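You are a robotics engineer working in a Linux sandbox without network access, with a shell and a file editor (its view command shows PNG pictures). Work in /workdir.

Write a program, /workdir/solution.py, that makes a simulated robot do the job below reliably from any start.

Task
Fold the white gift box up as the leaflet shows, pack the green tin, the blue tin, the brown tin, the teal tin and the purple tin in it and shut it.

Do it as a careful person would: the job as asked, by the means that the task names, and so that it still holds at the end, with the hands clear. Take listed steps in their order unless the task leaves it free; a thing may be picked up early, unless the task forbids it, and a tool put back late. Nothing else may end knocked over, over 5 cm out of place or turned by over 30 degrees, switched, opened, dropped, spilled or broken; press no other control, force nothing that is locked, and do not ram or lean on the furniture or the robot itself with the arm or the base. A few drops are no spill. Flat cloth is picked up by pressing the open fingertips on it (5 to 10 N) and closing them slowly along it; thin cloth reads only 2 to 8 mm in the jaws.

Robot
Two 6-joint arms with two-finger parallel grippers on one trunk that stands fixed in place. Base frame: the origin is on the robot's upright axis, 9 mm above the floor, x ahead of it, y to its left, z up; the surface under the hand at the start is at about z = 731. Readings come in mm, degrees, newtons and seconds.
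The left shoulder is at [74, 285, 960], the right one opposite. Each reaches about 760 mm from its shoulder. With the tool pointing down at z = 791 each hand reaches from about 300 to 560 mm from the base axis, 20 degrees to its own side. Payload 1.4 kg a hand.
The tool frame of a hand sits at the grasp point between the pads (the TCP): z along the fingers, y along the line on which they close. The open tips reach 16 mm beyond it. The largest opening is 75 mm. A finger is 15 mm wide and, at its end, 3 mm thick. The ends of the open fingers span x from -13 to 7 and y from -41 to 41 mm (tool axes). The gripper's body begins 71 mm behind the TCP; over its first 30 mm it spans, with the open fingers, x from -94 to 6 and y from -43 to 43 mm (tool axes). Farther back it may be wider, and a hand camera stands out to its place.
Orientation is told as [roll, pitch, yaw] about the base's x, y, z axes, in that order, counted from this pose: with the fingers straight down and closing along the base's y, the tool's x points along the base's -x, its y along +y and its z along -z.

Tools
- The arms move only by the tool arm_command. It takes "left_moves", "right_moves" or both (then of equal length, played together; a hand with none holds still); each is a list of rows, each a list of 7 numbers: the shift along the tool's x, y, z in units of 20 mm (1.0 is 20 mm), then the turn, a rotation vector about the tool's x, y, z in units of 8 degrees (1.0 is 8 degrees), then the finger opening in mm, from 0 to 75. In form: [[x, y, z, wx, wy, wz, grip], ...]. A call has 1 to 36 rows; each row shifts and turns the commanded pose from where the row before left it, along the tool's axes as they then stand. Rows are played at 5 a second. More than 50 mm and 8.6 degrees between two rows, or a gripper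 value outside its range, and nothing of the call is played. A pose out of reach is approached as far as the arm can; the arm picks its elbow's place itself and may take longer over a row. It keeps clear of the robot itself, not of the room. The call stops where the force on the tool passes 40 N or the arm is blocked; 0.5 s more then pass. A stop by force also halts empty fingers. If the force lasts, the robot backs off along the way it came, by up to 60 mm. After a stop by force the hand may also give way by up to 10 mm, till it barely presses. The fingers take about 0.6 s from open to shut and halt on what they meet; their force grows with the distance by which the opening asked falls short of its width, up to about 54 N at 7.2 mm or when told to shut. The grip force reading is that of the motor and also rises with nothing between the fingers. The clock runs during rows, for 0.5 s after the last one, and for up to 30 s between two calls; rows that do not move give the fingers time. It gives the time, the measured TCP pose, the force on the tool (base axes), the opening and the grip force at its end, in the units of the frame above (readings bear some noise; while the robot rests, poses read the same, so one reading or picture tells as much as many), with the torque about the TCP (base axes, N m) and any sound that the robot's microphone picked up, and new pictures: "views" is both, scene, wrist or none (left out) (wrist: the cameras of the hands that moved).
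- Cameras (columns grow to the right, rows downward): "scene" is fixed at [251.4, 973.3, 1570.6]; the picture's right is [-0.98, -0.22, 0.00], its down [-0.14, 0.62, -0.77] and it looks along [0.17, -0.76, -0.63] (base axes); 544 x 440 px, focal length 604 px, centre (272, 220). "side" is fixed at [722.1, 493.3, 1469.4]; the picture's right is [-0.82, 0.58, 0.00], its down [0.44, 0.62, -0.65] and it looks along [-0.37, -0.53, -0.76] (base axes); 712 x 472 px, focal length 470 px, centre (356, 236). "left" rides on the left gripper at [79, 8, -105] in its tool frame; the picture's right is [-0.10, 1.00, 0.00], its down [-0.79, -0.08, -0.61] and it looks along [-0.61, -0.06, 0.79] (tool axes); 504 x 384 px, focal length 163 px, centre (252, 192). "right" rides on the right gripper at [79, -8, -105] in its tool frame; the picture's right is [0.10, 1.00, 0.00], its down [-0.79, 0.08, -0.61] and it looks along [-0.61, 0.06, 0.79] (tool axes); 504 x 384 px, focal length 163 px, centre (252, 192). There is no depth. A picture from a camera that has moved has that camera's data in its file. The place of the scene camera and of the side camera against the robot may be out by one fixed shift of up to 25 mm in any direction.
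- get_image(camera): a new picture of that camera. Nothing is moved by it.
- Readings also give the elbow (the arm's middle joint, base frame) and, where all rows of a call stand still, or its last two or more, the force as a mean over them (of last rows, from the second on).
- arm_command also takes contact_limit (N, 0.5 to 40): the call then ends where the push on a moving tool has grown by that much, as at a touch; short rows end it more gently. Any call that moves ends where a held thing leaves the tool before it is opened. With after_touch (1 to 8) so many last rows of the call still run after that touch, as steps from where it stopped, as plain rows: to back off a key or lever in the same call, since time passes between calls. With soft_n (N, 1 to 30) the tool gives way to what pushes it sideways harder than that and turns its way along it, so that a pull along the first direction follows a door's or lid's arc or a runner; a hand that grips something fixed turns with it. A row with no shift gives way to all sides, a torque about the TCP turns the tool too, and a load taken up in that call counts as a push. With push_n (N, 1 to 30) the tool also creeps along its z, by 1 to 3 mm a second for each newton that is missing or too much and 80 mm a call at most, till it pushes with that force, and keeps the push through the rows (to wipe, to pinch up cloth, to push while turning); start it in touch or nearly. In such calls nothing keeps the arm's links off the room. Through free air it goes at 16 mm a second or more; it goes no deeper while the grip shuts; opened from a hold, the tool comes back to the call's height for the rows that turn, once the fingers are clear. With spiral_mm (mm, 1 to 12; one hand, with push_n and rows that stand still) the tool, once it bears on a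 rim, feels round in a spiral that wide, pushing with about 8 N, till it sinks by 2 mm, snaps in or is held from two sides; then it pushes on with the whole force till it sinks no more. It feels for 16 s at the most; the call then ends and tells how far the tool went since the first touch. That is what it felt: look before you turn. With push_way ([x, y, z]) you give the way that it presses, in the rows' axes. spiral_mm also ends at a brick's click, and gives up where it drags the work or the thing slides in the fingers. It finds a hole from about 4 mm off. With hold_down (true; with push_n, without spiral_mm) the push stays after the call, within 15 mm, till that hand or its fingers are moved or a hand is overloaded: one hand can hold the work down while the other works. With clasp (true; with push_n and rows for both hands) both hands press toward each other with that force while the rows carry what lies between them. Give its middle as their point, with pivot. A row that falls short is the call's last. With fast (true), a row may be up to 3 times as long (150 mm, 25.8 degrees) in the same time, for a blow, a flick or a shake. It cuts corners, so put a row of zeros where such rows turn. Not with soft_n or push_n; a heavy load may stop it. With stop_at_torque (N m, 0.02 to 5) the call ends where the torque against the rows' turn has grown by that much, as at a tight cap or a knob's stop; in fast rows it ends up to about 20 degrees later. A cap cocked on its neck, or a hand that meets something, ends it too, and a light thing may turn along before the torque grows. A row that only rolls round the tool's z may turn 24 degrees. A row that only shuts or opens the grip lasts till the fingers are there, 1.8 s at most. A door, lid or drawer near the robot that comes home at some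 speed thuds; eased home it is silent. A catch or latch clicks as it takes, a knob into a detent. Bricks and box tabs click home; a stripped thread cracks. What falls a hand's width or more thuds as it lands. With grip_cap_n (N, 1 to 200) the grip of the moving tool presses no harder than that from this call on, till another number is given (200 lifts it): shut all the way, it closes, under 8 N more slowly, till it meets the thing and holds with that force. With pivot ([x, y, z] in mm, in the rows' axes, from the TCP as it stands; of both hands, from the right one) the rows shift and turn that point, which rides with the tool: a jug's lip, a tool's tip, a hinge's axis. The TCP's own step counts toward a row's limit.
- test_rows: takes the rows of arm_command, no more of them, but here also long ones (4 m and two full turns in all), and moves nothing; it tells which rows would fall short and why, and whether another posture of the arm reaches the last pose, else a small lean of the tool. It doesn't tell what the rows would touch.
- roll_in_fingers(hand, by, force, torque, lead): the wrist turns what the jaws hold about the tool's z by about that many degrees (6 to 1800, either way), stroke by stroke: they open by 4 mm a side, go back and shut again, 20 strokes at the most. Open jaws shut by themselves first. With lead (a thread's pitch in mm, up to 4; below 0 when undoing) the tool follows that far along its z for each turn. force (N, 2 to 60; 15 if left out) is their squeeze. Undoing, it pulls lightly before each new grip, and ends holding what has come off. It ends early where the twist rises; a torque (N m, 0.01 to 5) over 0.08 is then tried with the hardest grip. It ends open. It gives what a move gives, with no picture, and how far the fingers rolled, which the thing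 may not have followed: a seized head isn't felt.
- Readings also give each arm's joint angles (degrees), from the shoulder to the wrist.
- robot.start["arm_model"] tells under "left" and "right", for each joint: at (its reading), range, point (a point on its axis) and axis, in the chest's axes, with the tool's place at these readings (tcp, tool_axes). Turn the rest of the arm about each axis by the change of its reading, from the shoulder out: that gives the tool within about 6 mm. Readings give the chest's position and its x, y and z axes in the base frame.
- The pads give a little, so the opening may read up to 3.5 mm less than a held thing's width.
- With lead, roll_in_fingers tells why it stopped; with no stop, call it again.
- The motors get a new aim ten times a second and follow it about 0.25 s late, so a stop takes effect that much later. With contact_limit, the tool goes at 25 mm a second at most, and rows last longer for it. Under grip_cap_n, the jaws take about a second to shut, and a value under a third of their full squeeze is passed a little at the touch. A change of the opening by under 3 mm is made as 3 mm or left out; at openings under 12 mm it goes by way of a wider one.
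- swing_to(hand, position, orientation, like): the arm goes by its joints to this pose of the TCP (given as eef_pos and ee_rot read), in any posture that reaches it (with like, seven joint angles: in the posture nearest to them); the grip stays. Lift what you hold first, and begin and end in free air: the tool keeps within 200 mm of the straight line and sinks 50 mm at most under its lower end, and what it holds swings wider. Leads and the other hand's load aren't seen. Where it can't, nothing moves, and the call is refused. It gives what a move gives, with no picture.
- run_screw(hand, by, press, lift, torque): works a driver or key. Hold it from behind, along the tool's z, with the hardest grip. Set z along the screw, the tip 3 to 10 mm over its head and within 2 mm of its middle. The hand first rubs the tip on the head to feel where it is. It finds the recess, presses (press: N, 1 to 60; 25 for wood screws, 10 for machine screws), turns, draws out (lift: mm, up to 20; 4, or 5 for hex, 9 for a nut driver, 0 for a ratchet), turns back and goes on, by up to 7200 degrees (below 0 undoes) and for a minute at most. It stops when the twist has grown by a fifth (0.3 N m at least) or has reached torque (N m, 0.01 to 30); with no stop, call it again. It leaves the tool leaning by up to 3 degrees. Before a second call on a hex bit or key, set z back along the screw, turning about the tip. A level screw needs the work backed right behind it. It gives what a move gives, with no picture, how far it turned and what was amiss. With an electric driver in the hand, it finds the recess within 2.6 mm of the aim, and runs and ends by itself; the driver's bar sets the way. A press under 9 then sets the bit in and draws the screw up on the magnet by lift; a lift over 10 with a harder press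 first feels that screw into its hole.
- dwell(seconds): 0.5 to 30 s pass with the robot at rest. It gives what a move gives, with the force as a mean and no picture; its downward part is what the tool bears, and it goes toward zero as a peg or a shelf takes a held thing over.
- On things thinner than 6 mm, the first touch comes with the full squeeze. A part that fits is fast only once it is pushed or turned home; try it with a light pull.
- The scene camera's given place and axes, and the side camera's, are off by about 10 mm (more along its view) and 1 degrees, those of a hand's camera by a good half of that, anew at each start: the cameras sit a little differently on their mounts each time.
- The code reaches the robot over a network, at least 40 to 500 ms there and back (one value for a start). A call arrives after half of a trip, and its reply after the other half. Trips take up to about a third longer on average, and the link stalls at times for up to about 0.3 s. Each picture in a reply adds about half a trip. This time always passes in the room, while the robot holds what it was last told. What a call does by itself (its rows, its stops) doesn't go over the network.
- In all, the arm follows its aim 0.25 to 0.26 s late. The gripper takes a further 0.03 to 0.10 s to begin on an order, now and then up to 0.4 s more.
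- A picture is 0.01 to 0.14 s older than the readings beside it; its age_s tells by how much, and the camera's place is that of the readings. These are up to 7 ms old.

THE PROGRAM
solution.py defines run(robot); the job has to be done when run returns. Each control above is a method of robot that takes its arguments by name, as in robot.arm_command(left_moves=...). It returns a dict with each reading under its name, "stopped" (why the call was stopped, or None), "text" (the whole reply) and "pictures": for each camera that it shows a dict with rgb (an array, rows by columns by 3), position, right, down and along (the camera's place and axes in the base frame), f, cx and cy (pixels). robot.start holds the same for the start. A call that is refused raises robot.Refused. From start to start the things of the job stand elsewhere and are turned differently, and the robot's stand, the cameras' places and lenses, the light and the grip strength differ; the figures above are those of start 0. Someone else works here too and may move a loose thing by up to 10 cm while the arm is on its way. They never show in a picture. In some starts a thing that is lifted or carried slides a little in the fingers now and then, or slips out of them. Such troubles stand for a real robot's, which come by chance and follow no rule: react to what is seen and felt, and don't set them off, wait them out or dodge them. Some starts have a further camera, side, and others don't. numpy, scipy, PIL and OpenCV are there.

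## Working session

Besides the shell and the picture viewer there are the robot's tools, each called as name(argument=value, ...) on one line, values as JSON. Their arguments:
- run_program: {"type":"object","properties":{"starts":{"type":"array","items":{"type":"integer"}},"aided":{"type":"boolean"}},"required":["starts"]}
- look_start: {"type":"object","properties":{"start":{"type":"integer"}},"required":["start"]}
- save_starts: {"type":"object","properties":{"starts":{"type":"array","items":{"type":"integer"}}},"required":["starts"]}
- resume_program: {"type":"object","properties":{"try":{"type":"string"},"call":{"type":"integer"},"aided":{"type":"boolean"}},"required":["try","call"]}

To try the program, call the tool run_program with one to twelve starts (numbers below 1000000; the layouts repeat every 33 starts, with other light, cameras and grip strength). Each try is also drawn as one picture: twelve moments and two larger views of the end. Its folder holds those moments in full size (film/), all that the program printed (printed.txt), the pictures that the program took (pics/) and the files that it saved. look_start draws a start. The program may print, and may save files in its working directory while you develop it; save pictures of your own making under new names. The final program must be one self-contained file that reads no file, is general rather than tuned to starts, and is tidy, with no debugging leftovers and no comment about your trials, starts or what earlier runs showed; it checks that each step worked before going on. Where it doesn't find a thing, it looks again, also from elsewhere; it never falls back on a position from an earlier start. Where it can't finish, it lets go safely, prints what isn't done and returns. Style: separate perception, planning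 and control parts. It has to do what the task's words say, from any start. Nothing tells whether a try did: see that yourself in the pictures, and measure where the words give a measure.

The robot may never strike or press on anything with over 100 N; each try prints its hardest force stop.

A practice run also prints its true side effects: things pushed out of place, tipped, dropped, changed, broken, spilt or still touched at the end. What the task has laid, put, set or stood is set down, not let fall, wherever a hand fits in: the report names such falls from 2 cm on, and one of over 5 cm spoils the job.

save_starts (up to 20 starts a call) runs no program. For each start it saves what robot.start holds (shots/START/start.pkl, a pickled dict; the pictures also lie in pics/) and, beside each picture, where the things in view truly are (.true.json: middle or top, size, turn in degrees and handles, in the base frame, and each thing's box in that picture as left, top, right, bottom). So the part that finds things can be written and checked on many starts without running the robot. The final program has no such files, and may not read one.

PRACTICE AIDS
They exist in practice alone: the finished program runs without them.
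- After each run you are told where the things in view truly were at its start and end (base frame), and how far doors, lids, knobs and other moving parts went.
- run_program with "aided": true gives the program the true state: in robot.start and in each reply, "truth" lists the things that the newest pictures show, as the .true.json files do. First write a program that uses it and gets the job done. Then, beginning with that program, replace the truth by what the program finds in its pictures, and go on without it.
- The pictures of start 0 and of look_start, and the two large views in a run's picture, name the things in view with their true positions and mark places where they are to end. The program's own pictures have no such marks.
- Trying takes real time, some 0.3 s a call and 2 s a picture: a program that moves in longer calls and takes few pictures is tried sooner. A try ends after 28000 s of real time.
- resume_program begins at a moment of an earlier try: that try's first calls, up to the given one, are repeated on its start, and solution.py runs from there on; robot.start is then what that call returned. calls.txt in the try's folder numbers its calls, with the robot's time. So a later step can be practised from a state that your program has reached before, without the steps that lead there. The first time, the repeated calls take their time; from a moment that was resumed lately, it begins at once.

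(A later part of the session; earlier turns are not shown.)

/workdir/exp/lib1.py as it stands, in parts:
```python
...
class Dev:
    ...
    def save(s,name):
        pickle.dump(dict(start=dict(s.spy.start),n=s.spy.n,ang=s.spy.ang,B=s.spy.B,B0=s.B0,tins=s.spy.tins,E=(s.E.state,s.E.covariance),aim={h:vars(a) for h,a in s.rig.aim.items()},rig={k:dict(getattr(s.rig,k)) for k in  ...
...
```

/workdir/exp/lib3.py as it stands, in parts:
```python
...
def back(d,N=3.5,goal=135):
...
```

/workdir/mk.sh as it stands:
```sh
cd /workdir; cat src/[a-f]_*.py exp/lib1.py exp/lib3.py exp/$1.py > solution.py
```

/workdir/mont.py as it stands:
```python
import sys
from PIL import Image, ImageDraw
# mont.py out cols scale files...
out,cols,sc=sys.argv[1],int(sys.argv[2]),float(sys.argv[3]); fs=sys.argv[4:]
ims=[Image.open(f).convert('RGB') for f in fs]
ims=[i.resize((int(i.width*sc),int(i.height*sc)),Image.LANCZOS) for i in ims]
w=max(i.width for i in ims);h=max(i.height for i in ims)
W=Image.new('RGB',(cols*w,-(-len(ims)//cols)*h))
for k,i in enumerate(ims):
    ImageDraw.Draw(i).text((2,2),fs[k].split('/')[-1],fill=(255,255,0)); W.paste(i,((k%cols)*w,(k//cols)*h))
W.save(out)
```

```bash
cd /workdir && cat src/d_see.py; cat dry.py show.sh last.sh dev.py
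```

```text
# ---------------------------------------------------------------------------
# Perception
# ---------------------------------------------------------------------------

class View:
    """One picture with its lens and the arm readings that go with it."""

    def __init__(self, name, picture, joints, gaps):
        self.name, self.joints, self.gaps = name, joints, gaps
        self.rgb = np.asarray(picture["rgb"], np.uint8)
        self.stated = camera_pose(picture)
        self.focal = picture["f"]
        self.centre = vec(picture["cx"], picture["cy"]) - 0.5
        self.grey = cv2.GaussianBlur(self.rgb.astype(np.float32) @ np.float32([0.55, 0.4, 0.05]), (0, 0), 0.7)

    def project(self, points):
        return self.centre + self.focal * points[..., :2] / np.maximum(points[..., 2:], 1.0)

    def rays(self, pixels):
        flat = (np.asarray(pixels, float) - self.centre) / self.focal
        return np.concatenate([flat, np.ones_like(flat[..., :1])], -1)

    def shows(self, points, border=3):
        pixels = self.project(points)
        size = self.grey.shape[::-1]
        return (points[..., 2] > 15) & ((pixels > border) & (pixels < np.subtract(size, border + 1))).all(-1)

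    def normal_rates(self, points, normals):
        """Pixels moved along each picture normal per mm that a point moves (camera axes)."""
        depth = points[:, 2:]
        return self.focal / depth * np.c_[normals, -(normals * points[:, :2] / depth).sum(1)]


def sample(image, pixels, how=cv2.INTER_LINEAR):
    pixels = np.clip(pixels, -1e4, 1e4).astype(np.float32)
    flat = pixels.reshape(len(pixels), -1, 2)
    values = cv2.remap(image, flat[..., 0], flat[..., 1], how, borderMode=cv2.BORDER_REPLICATE)
    return values.reshape(pixels.shape[:-1] + image.shape[2:])


def nearest_steps(grey, pixels, normals, spread, either_way):
    """Offset along each normal of the likeliest step from bright to dark, and its contrast."""
    reach = int(min(30, np.ceil(2.5 * spread.max()))) + 2
    offsets = np.arange(-reach - 2, reach + 3)
    along = np.c_[-normals[:, 1], normals[:, 0]][:, None]
    line = pixels[:, None] + offsets[:, None] * normals[:, None]
    profile = sum(sample(grey, line + shift * along) for shift in (-1.5, 0, 1.5)) / 3
    drop = profile[:, :-2] - profile[:, 2:]
    drop = np.where(either_way[:, None], np.abs(drop), drop)
    before, here, after = drop[:, :-2], drop[:, 1:-1], drop[:, 2:]
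    contrast = np.maximum(here, 0) / (np.maximum(profile[:, :-4], profile[:, 4:]) + 15)
    merit = np.sqrt(np.minimum(contrast, 0.3)) * np.exp(-0.5 * (offsets[2:-2] / (1.5 * spread[:, None] + 1)) ** 2)
    rows, best = np.arange(len(pixels)), np.argmax(merit * (here >= before) * (here >= after), 1)
    a, b, c = before[rows, best], here[rows, best], after[rows, best]
    return offsets[best + 2] + np.clip(0.5 * (a - c) / (a - 2 * b + c - 1e-6), -1, 1), contrast[rows, best]


def robust_step(rates, misses, weights, tolerance, prior_information, current):
    """One Gauss-Newton step that lets outliers fade; gives the step and the information."""
    step = np.zeros(len(current))
    for widen in (2.0, 1.4, 1.0, 1.0):
        fade = 1 / (1 + ((misses - rates @ step) / (widen * tolerance)) ** 2) ** 2
        weighted = rates.T * (weights * fade)
        information = weighted @ rates + prior_information
        step = np.linalg.solve(information, weighted @ misses - prior_information @ current)
    return step, information


class BoxEdges:
    """Points along the cut edges and creases of the blank, and which of them a camera sees."""

    SPACING, GRID, CORNER = 5.0, 2.0, vec(-140, -195)

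    def __init__(self):
        self.names = list(PANELS)
        rows = []
        for index, panel in enumerate(PANELS.values()):
            for edge in panel.free_edges:
                rows += self._along(panel.outline[edge], panel.outline[edge + 1], index, False)
            if panel.parent:
                rows += self._along(panel.outline[-1], panel.outline[0], index, True)
        for x0, x1, y0, y1 in SLOTS:
            rows += self._along(vec(x1 - 2, y0, CARD / 2), vec(x0 + 2, y0, CARD / 2), 0, False)
            rows += self._along(vec(x0 + 2, y1, CARD / 2), vec(x1 - 2, y1, CARD / 2), 0, False)
        self.points, self.outward, self.panel, self.crease = (np.array(column) for column in zip(*rows))
        self.parent = np.array([self.names.index(p.parent or "floor") for p in PANELS.values()])
        self.carries = np.eye(len(self.names), dtype=bool)
        for index in range(1, len(self.names)):
            self.carries[index] |= self.carries[self.parent[index]]
        self.labels = np.full((int(560 * self.GRID), int(280 * self.GRID)), 255, np.uint8)
        for index, panel in enumerate(PANELS.values()):
            cv2.fillPoly(self.labels, [self._cells(panel.outline)], index)
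        for x0, x1, y0, y1 in SLOTS:
            cv2.fillPoly(self.labels, [self._cells(np.array([(x0, y0), (x1, y0), (x1, y1), (x0, y1)]))], 255)

    def _along(self, a, b, index, crease):
        count = max(1, round(np.linalg.norm(b - a) / self.SPACING))
        return [(a + (k + 0.5) / count * (b - a), np.cross(unit(b - a), EZ), index, crease) for k in range(count)]

    def _cells(self, points):
        cells = np.round((points[..., :2] - self.CORNER) * self.GRID)
        return np.clip(cells, 0, np.subtract(self.labels.shape[::-1], 1)).astype(np.int32)

    def hits(self, frames, eye, points):
        """For each panel and ray from the eye through a point: how far behind the point they meet."""
        rays = unit(points - eye)
        origins = np.einsum("pji,pj->pi", frames[:, :3, :3], eye - frames[:, :3, 3])
        local = rays @ frames[:, :3, :3]
        depth = (CARD / 2 - origins[:, 2:]) / np.where(np.abs(local[..., 2]) < 1e-6, 1e-6, local[..., 2])
        cells = self._cells(origins[:, None] + depth[..., None] * local)
        met = (self.labels[cells[..., 1], cells[..., 0]] == np.arange(len(frames))[:, None]) & (depth > 0)
        return np.where(met, depth - np.linalg.norm(points - eye, axis=1), np.inf)

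    def visible(self, frames, eye, chosen=slice(None)):
        """Index, place and outward direction of the points in sight; the card's half thickness
        as a vector where its cut face shows; and whether more card lies behind them."""
        index = np.arange(len(self.points))[chosen]
        panel, crease = self.panel[index], self.crease[index]
        own, parent = frames[panel], frames[self.parent[panel]]
        points = np.einsum("nij,nj->ni", own[:, :3, :3], self.points[index]) + own[:, :3, 3]
        outward = np.einsum("nij,nj->ni", own[:, :3, :3], self.outward[index])
        face, parent_face = own[:, :3, 2], parent[:, :3, 2]
        to_eye = unit(eye - points)
        facing, parent_facing = (face * to_eye).sum(1), (parent_face * to_eye).sum(1)
        aside = unit(np.cross(np.cross(face, outward), to_eye))
        aside *= np.sign((aside * outward).sum(1))[:, None]
        cut_shows = ((outward * to_eye).sum(1) > 0) & ~crease
        ridge = crease & (facing * parent_facing < 0)
        near = np.sign(facing)[:, None] * face * CARD / 2
        bend = (face * parent_face).sum(1)
        corner = (near + np.sign(parent_facing)[:, None] * parent_face * CARD / 2) / np.maximum(1 + bend, 0.7)[:, None]
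        points = points + np.where(ridge[:, None], aside * CARD * 0.43,
                                   np.where(crease[:, None], corner, near * ~cut_shows[:, None]))
        depth = self.hits(frames, eye, points + aside * np.where(cut_shows, 2.5, 1.2)[:, None])
        columns = np.arange(len(index))
        depth[panel, columns] = np.inf
        depth[self.parent[panel[crease]], columns[crease]] = np.inf
        depth = depth.min(0)
        keep = (depth > np.where(crease, -1, 4)) & ~(crease & (bend > 0.9))
        on_card = np.isfinite(depth) | (crease & ~ridge)
        return index[keep], points[keep], aside[keep], (near * cut_shows[:, None])[keep], on_card[keep]


class Estimator:
    """A Kalman filter over the box's place and creases and the errors of the arms and cameras,
    fed by the edges of the box in the pictures."""

    PLAY = vec(0.2, 0.15, 0.25, 0.6, 0.5, 0.4)
    ROCK = vec(0.3, 0.15, 0.15)
    FINGER_OUTLINE = np.array([(7.1, 23.4, -57), (7, 21.6, -49.2), (6.6, 6.4, -12), (6.3, 1.8, 14.6),
                               (6.3, 0, 14.6), (-7.6, 0, 14.6), (-17.6, 0, 4), (-39.4, 0, -30)])

    def __init__(self, arms):
        self.arms, self.edges = arms, BoxEdges()
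        self.blocks, means, spreads = {}, [], []
        parts = [("place", np.zeros(4), np.ones(4)), ("rock", np.zeros(3), self.ROCK),
                 ("angles", np.zeros(len(CREASES)), np.full(len(CREASES), 0.05))]
        for name in HANDS:
            parts += [((name, "offset"), np.zeros(6), vec(1.3, 0.8, 0.9, 2.3, 2.3, 1.5)),
                      ((name, "sag"), vec(0, 0.03, 0.15, 0.3, 0.3, 0), vec(0.01, 0.06, 0.15, 0.3, 0.4, 0.01)),
                      ((name, "play"), np.zeros(6), self.PLAY),
                      ((name, "slack"), np.zeros(3), np.full(3, 2.0)),
                      ((name, "mount"), np.zeros(6), vec(3, 3, 6, 0.45, 0.45, 0.45))]
        parts += [((name, "mount"), np.zeros(6), vec(13, 13, 18, 0.8, 0.8, 0.8)) for name in ("scene", "side")]
        for key, mean, spread in parts:
            self.blocks[key] = np.arange(len(means), len(means) + len(mean))
            means += list(mean)
            spreads += list(spread)
        self.state, self.covariance = np.array(means), np.diag(np.square(spreads))
        self.clutter = np.zeros((0, 4))

    def part(self, key, state=None):
        return (self.state if state is None else state)[self.blocks[key]]

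    def reset(self, indices, values, spreads):
        self.covariance[indices, :] = self.covariance[:, indices] = 0
        self.covariance[indices, indices] = np.square(spreads)
        self.state[indices] = values

    def box(self, state=None):
        """The box's axes as it lies flat on the bench."""
        x, y, z, yaw = self.part("place", state)
        return pose(turn(EZ, yaw), (x, y, z))

    def angles(self):
        return dict(zip(CREASES, self.part("angles")))

    def angle_spread(self, name):
        index = self.blocks["angles"][CREASES.index(name)]
        return np.sqrt(self.covariance[index, index])

    def expect_angle(self, name, degrees, spread):
        self.reset(self.blocks["angles"][CREASES.index(name)], degrees, spread)

    def expect_shift(self, millimetres, degrees, box=None):
        indices = self.blocks["place"][[0, 1, 3]]
        self.covariance[indices, indices] += np.square([millimetres, millimetres, degrees])
        if box is not None:
            self.state[indices] = box[0, 3], box[1, 3], azimuth(box[:3, 0])

    def arm_moved(self, name, joint_travel):
        indices = self.blocks[name, "play"]
        kept = 0.9 * np.exp(-joint_travel / 40)
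        self.state[indices] *= kept
        self.covariance[indices, :] *= kept
        self.covariance[:, indices] *= kept
        self.covariance[indices, indices] += (1 - kept ** 2) * self.PLAY ** 2

    def joint_error(self, name, joints, state=None):
        return (self.part((name, "offset"), state) + self.part((name, "play"), state)
                + self.part((name, "sag"), state) * self.arms[name].weight_torques(joints))

    def tool(self, name, joints, state=None):
        """Where a tool truly is at these joint readings."""
        tool = self.arms[name].chain(joints + self.joint_error(name, joints, state))[0]
        return tool @ pose(None, self.part((name, "slack"), state))

    def readings_for(self, name, tool):
        """The joint readings at which a tool truly stands at this pose."""
        joints = self.arms[name].solve(tool @ pose(None, -self.part((name, "slack"))))[0]
        return joints - self.joint_error(name, joints)

    def mount(self, name, state=None):
        return self.arms[name].camera @ twist(self.part((name, "mount"), state))

    def camera(self, view, state=None):
        if view.name in HANDS:
            return self.tool(view.name, view.joints[view.name], state) @ self.mount(view.name, state)
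        return view.stated @ twist(self.part((view.name, "mount"), state))

    def _camera_in_box(self, view, state=None):
        return inverse(self.box(state) @ twist(np.r_[0, 0, self.part("rock", state), 0])) @ self.camera(view, state)

    def hidden(self, view):
        """Mask of the pixels that the robot or a tin covers."""
        mask = np.zeros(view.grey.shape, np.uint8)
        to_camera = inverse(self.camera(view))
        spheres = [self.clutter]
        for name in HANDS:
            if name == view.name:
                mask |= self._own_hand(view)
            else:
                centres, radii = self.arms[name].hull(self.tool(name, view.joints[name]), view.gaps[name])
                spheres.append(np.c_[centres, radii + 5])
        spheres = np.vstack(spheres)
        centres = apply(to_camera, spheres[:, :3])
        rows, columns = mask.shape
        rays = unit(view.rays(np.stack(np.meshgrid(np.arange(2, columns, 4), np.arange(2, rows, 4)), -1)))
        grazing = np.sqrt(np.maximum((centres ** 2).sum(1) - spheres[:, 3] ** 2, 1))
        covered = (rays @ centres.T > grazing).any(-1).astype(np.uint8)
        return mask | cv2.resize(covered, (columns, rows), interpolation=cv2.INTER_NEAREST)

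    def _own_hand(self, view):
        mask = np.zeros(view.grey.shape, np.uint8)
        opening = (0, view.gaps[view.name] / 2, 0)
        tip = np.array([(7, 0, 16), (-8, 0, 16), (7, 2, 16), (7, 7, -12), (7, 0, -12), (-30, 0, -12)]) + opening
        root = np.array([(7, 7, -12), (-30, 0, -12), (7, 23, -49), (7, 25, -62), (7, 0, -62),
                         (-85, 0, -52), (-85, 24, -66)]) + opening
        body = np.array([(x, y, z) for x in (7, -94) for y in (-45, 45) for z in (-58, -85)]
                        + [(-15, y, -150) for y in (-30, 30)])
        for piece in (tip, root, tip * (1, -1, 1), root * (1, -1, 1), body):
            pixels = view.project(apply(inverse(self.mount(view.name)), piece))
            cv2.fillConvexPoly(mask, cv2.convexHull(pixels.astype(np.int32)), 1)
        return cv2.dilate(mask, np.ones((9, 9), np.uint8))

    def see_fingers(self, view):
        """Find how a hand's camera sits on its mount from the outline of its fingers."""
        points, along = [], []
        for edge, count in enumerate((5, 12, 12, 2, 0, 6, 8)):
            a, b = self.FINGER_OUTLINE[edge:edge + 2] + (0, view.gaps[view.name] / 2, 0)
            points += [a + (k + 0.5) / count * (b - a) for k in range(count)]
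            along += [unit(b - a)] * count
        points = np.vstack([points, np.multiply(points, (1, -1, 1))])
        along = np.vstack([along, np.multiply(along, (-1, 1, -1))])
        indices = self.blocks[view.name, "mount"]
        prior = self.covariance[np.ix_(indices, indices)] + np.diag(np.square([0.2, 0.2, 0.4, 0.03, 0.03, 0.1]))
        change = np.zeros(6)
        for spread in (6, 4, 3, 2, 1.2, 0.8, 0.6):
            to_camera = inverse(self.mount(view.name) @ twist(change))
            local = apply(to_camera, points)
            pixels = view.project(local)
            normals = unit(view.project(apply(to_camera, points + 0.1 * along)) - pixels)[:, ::-1] * (1, -1)
            misses, contrast = nearest_steps(view.grey, pixels, normals, np.full(len(pixels), spread),
                                             np.zeros(len(pixels), bool))
            rate = view.normal_rates(local, normals)
            step, information = robust_step(-np.c_[rate, np.radians(np.cross(local, rate))], misses,
                                            (contrast > 0.08) / spread ** 2, spread, np.linalg.inv(prior), change)
            change += step
        quality = np.mean((np.abs(misses) < 1) & (contrast > 0.08))
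        if quality > 0.6:
            self._absorb(np.eye(len(self.state))[indices], prior, change, information)
        return quality

    def _absorb(self, rates, prior, change, information):
        gain = self.covariance @ rates.T @ np.linalg.inv(prior)
        self.state += gain @ change
        self.covariance -= gain @ (prior - np.linalg.inv(information)) @ gain.T
        self.covariance = (self.covariance + self.covariance.T) / 2

    def _view_rates(self, view, camera):
        """How the camera's pose against the box, and the creases, follow from the state."""
        rates = np.zeros((6 + len(CREASES), len(self.state)))
        rates[6:, self.blocks["angles"]] = np.eye(len(CREASES))
        for key, indices in self.blocks.items():
            if key in ("place", "rock") or key[0] == view.name:
                for index in indices:
                    state = self.state.copy()
                    state[index] += 0.01
                    moved = self._camera_in_box(view, state)
                    rates[:6, index] = np.r_[apply(inverse(camera), moved[:3, 3]), rotation_between(camera, moved)] / 0.01
        return rates

    def _outline(self, view, hidden, camera, angles, chosen=slice(None)):
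        """The box's edge points in a picture, as the model has them."""
        frames = np.array(list(panel_frames(dict(zip(CREASES, angles))).values()))
        index, points, aside, thickness, on_card = self.edges.visible(frames, camera[:3, 3], chosen)
        to_camera = inverse(camera)
        keep = view.shows(apply(to_camera, points))
        cells = np.round(view.project(apply(to_camera, points[keep]))).astype(int)
        keep[keep] = hidden[cells[:, 1], cells[:, 0]] == 0
        local = apply(to_camera, points[keep])
        normals = unit((aside[keep] @ camera[:3, :3])[:, :2])
        rate = view.normal_rates(local, normals)
        return SimpleNamespace(frames=frames, panel=self.edges.panel[index[keep]], points=points[keep], local=local,
                               pixels=view.project(local), normals=normals, rate=rate, on_card=on_card[keep],
                               crease=self.edges.crease[index[keep]],
                               band=np.abs((rate * (thickness[keep] @ camera[:3, :3])).sum(1)))

    def _outline_rates(self, outline, camera):
        columns = [-outline.rate, -np.radians(np.cross(outline.local, outline.rate))]
        rate = outline.rate @ camera[:3, :3].T
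        for index, name in enumerate(CREASES, 1):
            frame, panel = outline.frames[index], PANELS[name]
            motion = np.cross(frame[:3, :3] @ panel.axis, outline.points - apply(frame, panel.hinge))
            columns.append(np.radians((motion * rate).sum(1)) * self.edges.carries[outline.panel, index])
        return np.column_stack(columns)

    def see_box(self, view):
        """Fit the box to a picture and take the result in; gives the share of edges that fit."""
        hidden, start = self.hidden(view), self._camera_in_box(view)
        rates = self._view_rates(view, start)
        noise = np.r_[0.4, 0.4, 0.6, 0.1, 0.1, 0.1, np.minimum(1.0, [self.angle_spread(n) for n in CREASES])]
        prior = rates @ self.covariance @ rates.T + np.diag(noise ** 2)
        change = np.zeros(len(prior))
        for narrowing in (1.0, 0.7, 0.45, 0.28, 0.15, 0.07, 0.03, 0.0):
            camera = start @ twist(change[:6])
            outline = self._outline(view, hidden, camera, self.part("angles") + change[6:])
            if len(outline.pixels) < 25:
                return 0.0
            slopes = self._outline_rates(outline, camera)
            spread = np.minimum(narrowing * np.sqrt(((slopes @ prior) * slopes).sum(1)), 14) + 0.6 + 0.4 * outline.band
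            misses, contrast = nearest_steps(view.grey, outline.pixels, outline.normals, spread, outline.on_card)
            misses -= 0.6 * np.clip(misses, -outline.band, outline.band)
            trust = np.clip(contrast / np.where(outline.on_card, 0.06, 0.12) - 0.3, 0, 1) / (1 + outline.on_card)
            step, information = robust_step(slopes, misses, 0.5 * trust / spread ** 2, spread,
                                            np.linalg.inv(prior), change)
            change += step
        fits = (np.abs(misses) < 1.2 + 0.4 * outline.band) & (trust > 0.1)
        quality = np.average(fits, weights=np.where(outline.on_card, 0.2, 1))
        self.last = (view, hidden, outline, fits)  # DEV
        if quality > 0.45:
            self._absorb(rates, prior, change, information)
        return quality

import sys,pickle,json,glob,time,os
src=open('/workdir/solution.py').read();exec(compile(src,'solution.py','exec'));DRY=True
class Fake:
    Refused=RuntimeError
    def __init__(s,n):
        s.start=pickle.load(open(f'/workdir/shots/{n}/start.pkl','rb'))
        s.start['truth']=json.load(open(glob.glob(f'/workdir/shots/{n}/pics/*side.true.json')[0]))['things']
        s.r={k:v for k,v in s.start.items() if k!='pictures'};s.r.update(text='time_s',stopped=None)
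    def arm_command(s,**kw):
        s.r=dict(s.r)
        for h in HANDS:
            T=tool_reading(s.r,h)
            for row in kw.get(h+'_moves',[]):
                T=T@twist(np.r_[np.multiply(row[:3],20),np.multiply(row[3:6],8)]);s.r[h+'_finger_gap']=row[6]
            s.r[h+'_eef_pos']=T[:3,3];s.r[h+'_ee_rot']=Rotation.from_matrix(T[:3,:3]@np.diag([-1.,1,-1])).as_euler('xyz',degrees=True)
        return s.r
    def dwell(s,**k): return s.r
    get_image=dwell
os.chdir('/tmp')
if '-q' in sys.argv: Dev.log=lambda *a:None
for n in [a for a in sys.argv[1:] if a[0]!='-']:
    t=time.time();print('== dry',n);exp(Dev(Fake(int(n))));print('time',round(time.time()-t,1))
for r in $(ls -d /workdir/runs/* | sort | tail -${1:-1}); do echo "== $r"; cut -c1-${3:-220} $r/printed.txt | grep -v '^ *\.\?$' | grep -v '^  File\|^    [a-z^~]' | head -${2:-60}; done
ls -d /workdir/runs/* | sort | tail -${1:-1}
import pickle,sys,glob,json,time
for f in sorted(glob.glob('/workdir/src/*.py')): exec(compile(open(f).read(),f,'exec'))
np.set_printoptions(suppress=True,precision=1,linewidth=200)
def draw_last(E,k=2):
    v,hid,o,fits=E.last
    I=cv2.resize(v.rgb[...,::-1],None,fx=k,fy=k,interpolation=cv2.INTER_CUBIC)
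    for p,f,c in zip(o.pixels,fits,o.on_card):
        cv2.circle(I,tuple(int(round(x)) for x in (p+.5)*k-.5),1,((255,200,0) if c else (0,255,0)) if f else ((255,0,255) if c else (0,0,255)),-1)
    return I
def grid(ims,cols,out='/workdir/v/m.png'):
    h=max(i.shape[0] for i in ims);w=max(i.shape[1] for i in ims)
    W=np.zeros((h*-(-len(ims)//cols),w*cols,3),np.uint8)
    for k,i in enumerate(ims): W[k//cols*h:k//cols*h+i.shape[0],k%cols*w:k%cols*w+i.shape[1]]=i
    cv2.imwrite(out,W)
def draw_hull(pic,arms,tools,gaps,k=1.5):
    I=cv2.resize(np.asarray(pic['rgb'])[...,::-1],None,fx=k,fy=k);I=(255*(I/255.)**.6).astype(np.uint8);C=inverse(camera_pose(pic))
    for h in tools:
        c,r=arms[h].hull(tools[h],gaps[h]);c=apply(C,c)
        for p,rr in list(zip(c,r))[28:]:
            if p[2]>50: cv2.circle(I,(int(k*(pic['cx']+pic['f']*p[0]/p[2])),int(k*(pic['cy']+pic['f']*p[1]/p[2]))),int(k*pic['f']*rr/p[2]),(0,255,0) if h=='left' else (0,0,255),1)
    return I
```

```bash
cd /workdir && cat > exp/e22.py <<'E'
RESUME=('045_start5','front')
def exp(d):
    back(d);d.save('back')
E
./mk.sh e22 && time python3 dry.py -q 5; ls runs/045_start5 runs/045_start5/film
```

```text
== dry 5
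   plan left fpr [-0 15 -6] at [0 291 175] cost 0.04 
   plan right fpr [15 0 28] at [0 -55 3] cost 5.57 box=-5
   plan left fpr [-0 15 -25] at [0 -39 185] cost 0.32 other arm=18
CKPT back 225
time 0.4
runs/045_start5:
calls.pkl
calls.txt
film
film.png
front.ck
pics
printed.txt
solution.py
views.pkl

runs/045_start5/film:
00_250s.png
01_264s.png
02_295s.png
03_312s.png
04_353s.png
05_373s.png
06_415s.png
07_438s.png
08_489s.png
09_515s.png
10_574s.png
11_574s.png
real	0m0.759s
user	0m0.826s
sys	0m0.065s
```

resume_program(try="045_start5", call=209, aided=true)

```text
start 5: the program ran to its end; ended at 633 s after 24 calls; force stops 0; side effects: none; picture: runs/046_start5/film.png
truly, at the start (base frame, mm): white gift box middle [378.0, 47.0, 739.0], turned -2.0 degrees; tin middle [264.0, -175.0, 750.0], turned 125.0 degrees; white gift box inside top [378.0, 49.0, 740.0], turned -2.0 degrees; tin middle [385.0, -234.0, 750.0], turned 14.0 degrees; tin middle [685.0, -129.0, 750.0], turned 140.0 degrees; tin middle [490.0, -208.0, 750.0], turned -169.0 degrees; tin middle [610.0, -216.0, 750.0], turned -102.0 degrees; white gift box left side middle [265.0, 51.0, 739.0], turned to 0.0 degrees (shut 90.0, open 0.0); white gift box left front ear middle [262.0, -69.0, 739.0], turned to 0.0 degrees (shut 90.0, open 0.0); white gift box left back ear middle [269.0, 169.0, 739.0], turned to 0.0 degrees (shut 90.0, open 0.0); white gift box front wall middle [375.0, -71.0, 739.0], turned to -0.0 degrees (shut 90.0, open 0.0); white gift box inner wall middle [373.0, -120.0, 739.0], turned to 0.0 degrees (shut 90.0, open 0.0); white gift box wall top middle [374.0, -96.0, 739.0], turned to 0.0 degrees (shut 90.0, open 0.0); white gift box back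 wall middle [382.0, 166.0, 739.0], turned to -0.0 degrees (shut 90.0, open 0.0); white gift box right side middle [491.0, 44.0, 739.0], turned to 0.0 degrees (shut 90.0, open 0.0); driftwood stick middle [289.0, -392.0, 746.0], turned -97.0 degrees
truly, at the end (base frame, mm): white gift box middle [380.0, 52.0, 739.0], turned -2.0 degrees; tin middle [264.0, -175.0, 750.0], turned 125.0 degrees; white gift box inside top [380.0, 53.0, 740.0], turned -2.0 degrees; tin middle [385.0, -234.0, 750.0], turned 14.0 degrees; tin middle [685.0, -129.0, 750.0], turned 140.0 degrees; tin middle [490.0, -208.0, 750.0], turned -169.0 degrees; tin middle [610.0, -216.0, 750.0], turned -102.0 degrees; white gift box lid flap middle [391.0, 378.0, 810.0], turned to 1.3 degrees (shut 90.0, open 0.0); white gift box left lid wing middle [284.0, 283.0, 772.0], turned to 1.3 degrees (shut 90.0, open 0.0); white gift box lid middle [387.0, 277.0, 771.0], turned to 20.7 degrees (shut 90.0, open 0.0); driftwood stick middle [289.0, -392.0, 746.0], turned -97.0 degrees; driftwood stick middle [347.0, -411.0, 746.0], turned -96.0 degrees; driftwood stick middle [409.0, -390.0, 746.0], turned -92.0 degrees; white gift box right lid wing middle [491.0, 276.0, 772.0], turned to 1.2 degrees (shut 90.0, open 0.0); white gift box left back ear middle [315.0, 153.0, 760.0], turned to 76.5 degrees (shut 90.0, open 0.0); driftwood stick middle [467.0, -428.0, 746.0], turned -100.0 degrees
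truly, parts that move: white gift box left side turns from 90 (shut) to 0 (open) degrees: 0 at the start, 0 to 89.7 on the way, 89.6 at the end; white gift box left front ear turns from 90 (shut) to 0 (open) degrees: 0 at the start, 0 to 99.5 on the way, 89.5 at the end; white gift box left back ear turns from 90 (shut) to 0 (open) degrees: 0 at the start, 0 to 76.5 on the way, 76.5 at the end; white gift box front wall turns from 90 (shut) to 0 (open) degrees: -0 at the start, -0 to 91.8 on the way, 89.3 at the end; white gift box inner wall turns from 90 (shut) to 0 (open) degrees: 0 at the start, -1.1 to 118.9 on the way, 85.4 at the end; white gift box wall top turns from 90 (shut) to 0 (open) degrees: 0 at the start, -1.6 to 94.5 on the way, 93.7 at the end; white gift box back wall turns from 90 (shut) to 0 (open) degrees: -0 at the start, -0.1 to -0 on the way, -0.1 at the end; white gift box right side turns from 90 (shut) to 0 (open) degrees: 0 at the start, 0 to 91.3 on the way, 89.7 at the end
                                                                                                                                                                                                                                                                                                                                                                                                                                                                                                                                                                                                                                                                                                                                                                                                                                                                                                                                                                                                                                                                                                                                                                                                                                                                                                                                                                                                                                   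                                                                                                                                                                                                                                                                                                                                                                                                                                                                                                                                                                                                                                                                                                                                                                                                                                                                                                                                                                                                                                                                                                                                                               .
```

```bash
cd /workdir && ./show.sh 1
```

```text
== /workdir/runs/046_start5
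   plan left fpr [-0 15 -6] at [0 291 175] cost 0.04 
   plan right fpr [15 0 28] at [0 -55 3] cost 5.57 box=-5
213 hold | r aim[-1 -55 3] at[-1 -49 6] F[-1 1 19] g0.0/43 [380 52 739 -2 0] rim=94
217 up | l aim[4 291 176] at[4 283 174] F[2 2 -6] g70.3/1 [380 52 739 -2 0] lid=35 flap=2
221 down | l aim[4 373 106] at[3 370 108] F[1 0 -6] g70.0/0 [380 52 739 -2 0] lid=10
   plan left fpr [-0 15 -25] at [0 -39 185] cost 0.42 other arm=14
225 raise | l aim[-1 -39 185] at[-3 -42 178] F[1 -1 -3] g0.0/40 [380 52 739 -2 0] 
   quality left 0.79
   quality right 0.54
229 back | l aim[-1 202 274] at[-4 194 270] F[3 -4 -10] g0.0/40 [380 52 739 -2 0] 
   quality right 0.7
CKPT back 233
```

View /workdir/runs/046_start5/film.png

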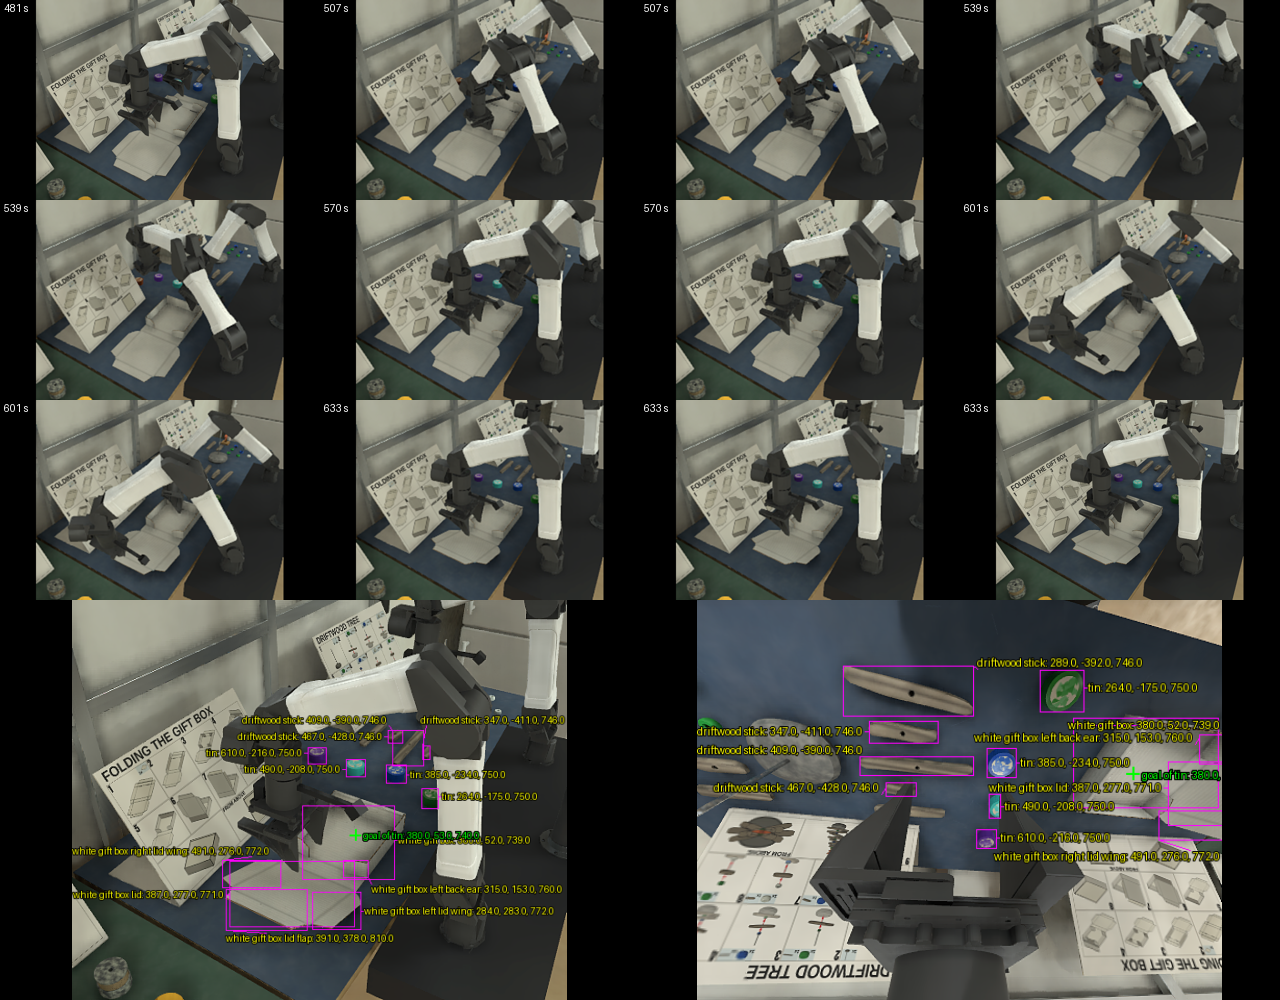

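```bash
cd /workdir && cat /tmp/tr.py; python3 /tmp/tr.py 046_start5 209 'back wall' 'box lid' 2>&1 | cut -c1-200 | tail -26; ls runs/046_start5/pics | tail -30 | grep png; tail -26 runs/046_start5/calls.txt | cut -c1-80
```

```text
import pickle,sys
st,calls=pickle.load(open(sys.argv[1]+'/calls.pkl','rb'));n0=int(sys.argv[2])
for i,(k,kw,r) in enumerate(calls):
    a={t['name'][15:]:t['now'] for t in r.get('truth',[]) if 'now' in t and any(w in t['name'] for w in sys.argv[3:])}
    print(n0+i+1,k,r.get('time_s'),a)
Traceback (most recent call last):
  File "/tmp/tr.py", line 2, in <module>
    st,calls=pickle.load(open(sys.argv[1]+'/calls.pkl','rb'));n0=int(sys.argv[2])
                         ~~~~^^^^^^^^^^^^^^^^^^^^^^^^^^^^^^^
FileNotFoundError: [Errno 2] No such file or directory: '046_start5/calls.pkl'
260_right.png
264_left.png
269_left.png
270_right.png
273_left.png
278_left.png
279_right.png
282_right.png
208 570.4 s arm_command
209 573.6 s arm_command
210 578.0 s arm_command
211 578.1 s get_image
212 579.7 s arm_command
213 582.2 s arm_command
214 584.3 s arm_command
215 584.4 s get_image
216 586.0 s arm_command
217 590.7 s arm_command
218 595.4 s dwell
219 598.9 s arm_command
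220 599.0 s get_image
221 599.3 s get_image
222 601.3 s arm_command
223 601.5 s get_image
224 603.7 s arm_command
225 609.6 s arm_command
226 620.2 s dwell
227 623.7 s arm_command
228 623.9 s get_image
229 624.1 s get_image
230 626.5 s arm_command
231 628.8 s arm_command
232 629.0 s get_image
233 633.4 s arm_command
```

```bash
cd /workdir && cp /tmp/tr.py tr.py; python3 tr.py runs/046_start5 209 'back wall' 'box lid' 2>&1 | cut -c1-200 | tail -26; python3 mont.py v/m.png 3 1 runs/046_start5/pics/{269_left,273_left,278_left,279_right,282_right}.png runs/046_start5/film/08*
```

```text
210 arm_command 578.0 {}
211 get_image None {}
212 arm_command 579.7 {}
213 arm_command 582.2 {}
214 arm_command 584.3 {'lid flap': 0.0, 'lid': 0.1}
215 get_image None {'lid flap': 0.0, 'lid': 0.1}
216 arm_command 586.0 {'lid flap': 0.0, 'lid': 0.1}
217 arm_command 590.7 {'lid flap': 1.6, 'lid': 35.0}
218 dwell 595.4 {'lid flap': 1.6, 'lid': 35.2}
219 arm_command 598.9 {'lid flap': 0.5, 'lid': 9.8}
220 get_image None {'lid flap': 0.5, 'lid': 9.8}
221 get_image None {'lid flap': 0.5, 'lid': 9.8}
222 arm_command 601.3 {'lid flap': 0.5}
223 get_image None {'lid flap': 0.5}
224 arm_command 603.7 {'lid flap': 0.5, 'lid': 9.8}
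225 arm_command 609.6 {}
226 dwell 620.2 {}
227 arm_command 623.7 {}
228 get_image None {}
229 get_image None {}
230 arm_command 626.5 {'lid flap': 1.3}
231 arm_command 628.8 {'lid flap': 1.3}
232 get_image None {'lid flap': 1.3}
233 arm_command 633.4 {'lid flap': 1.3, 'lid': 20.7}
```

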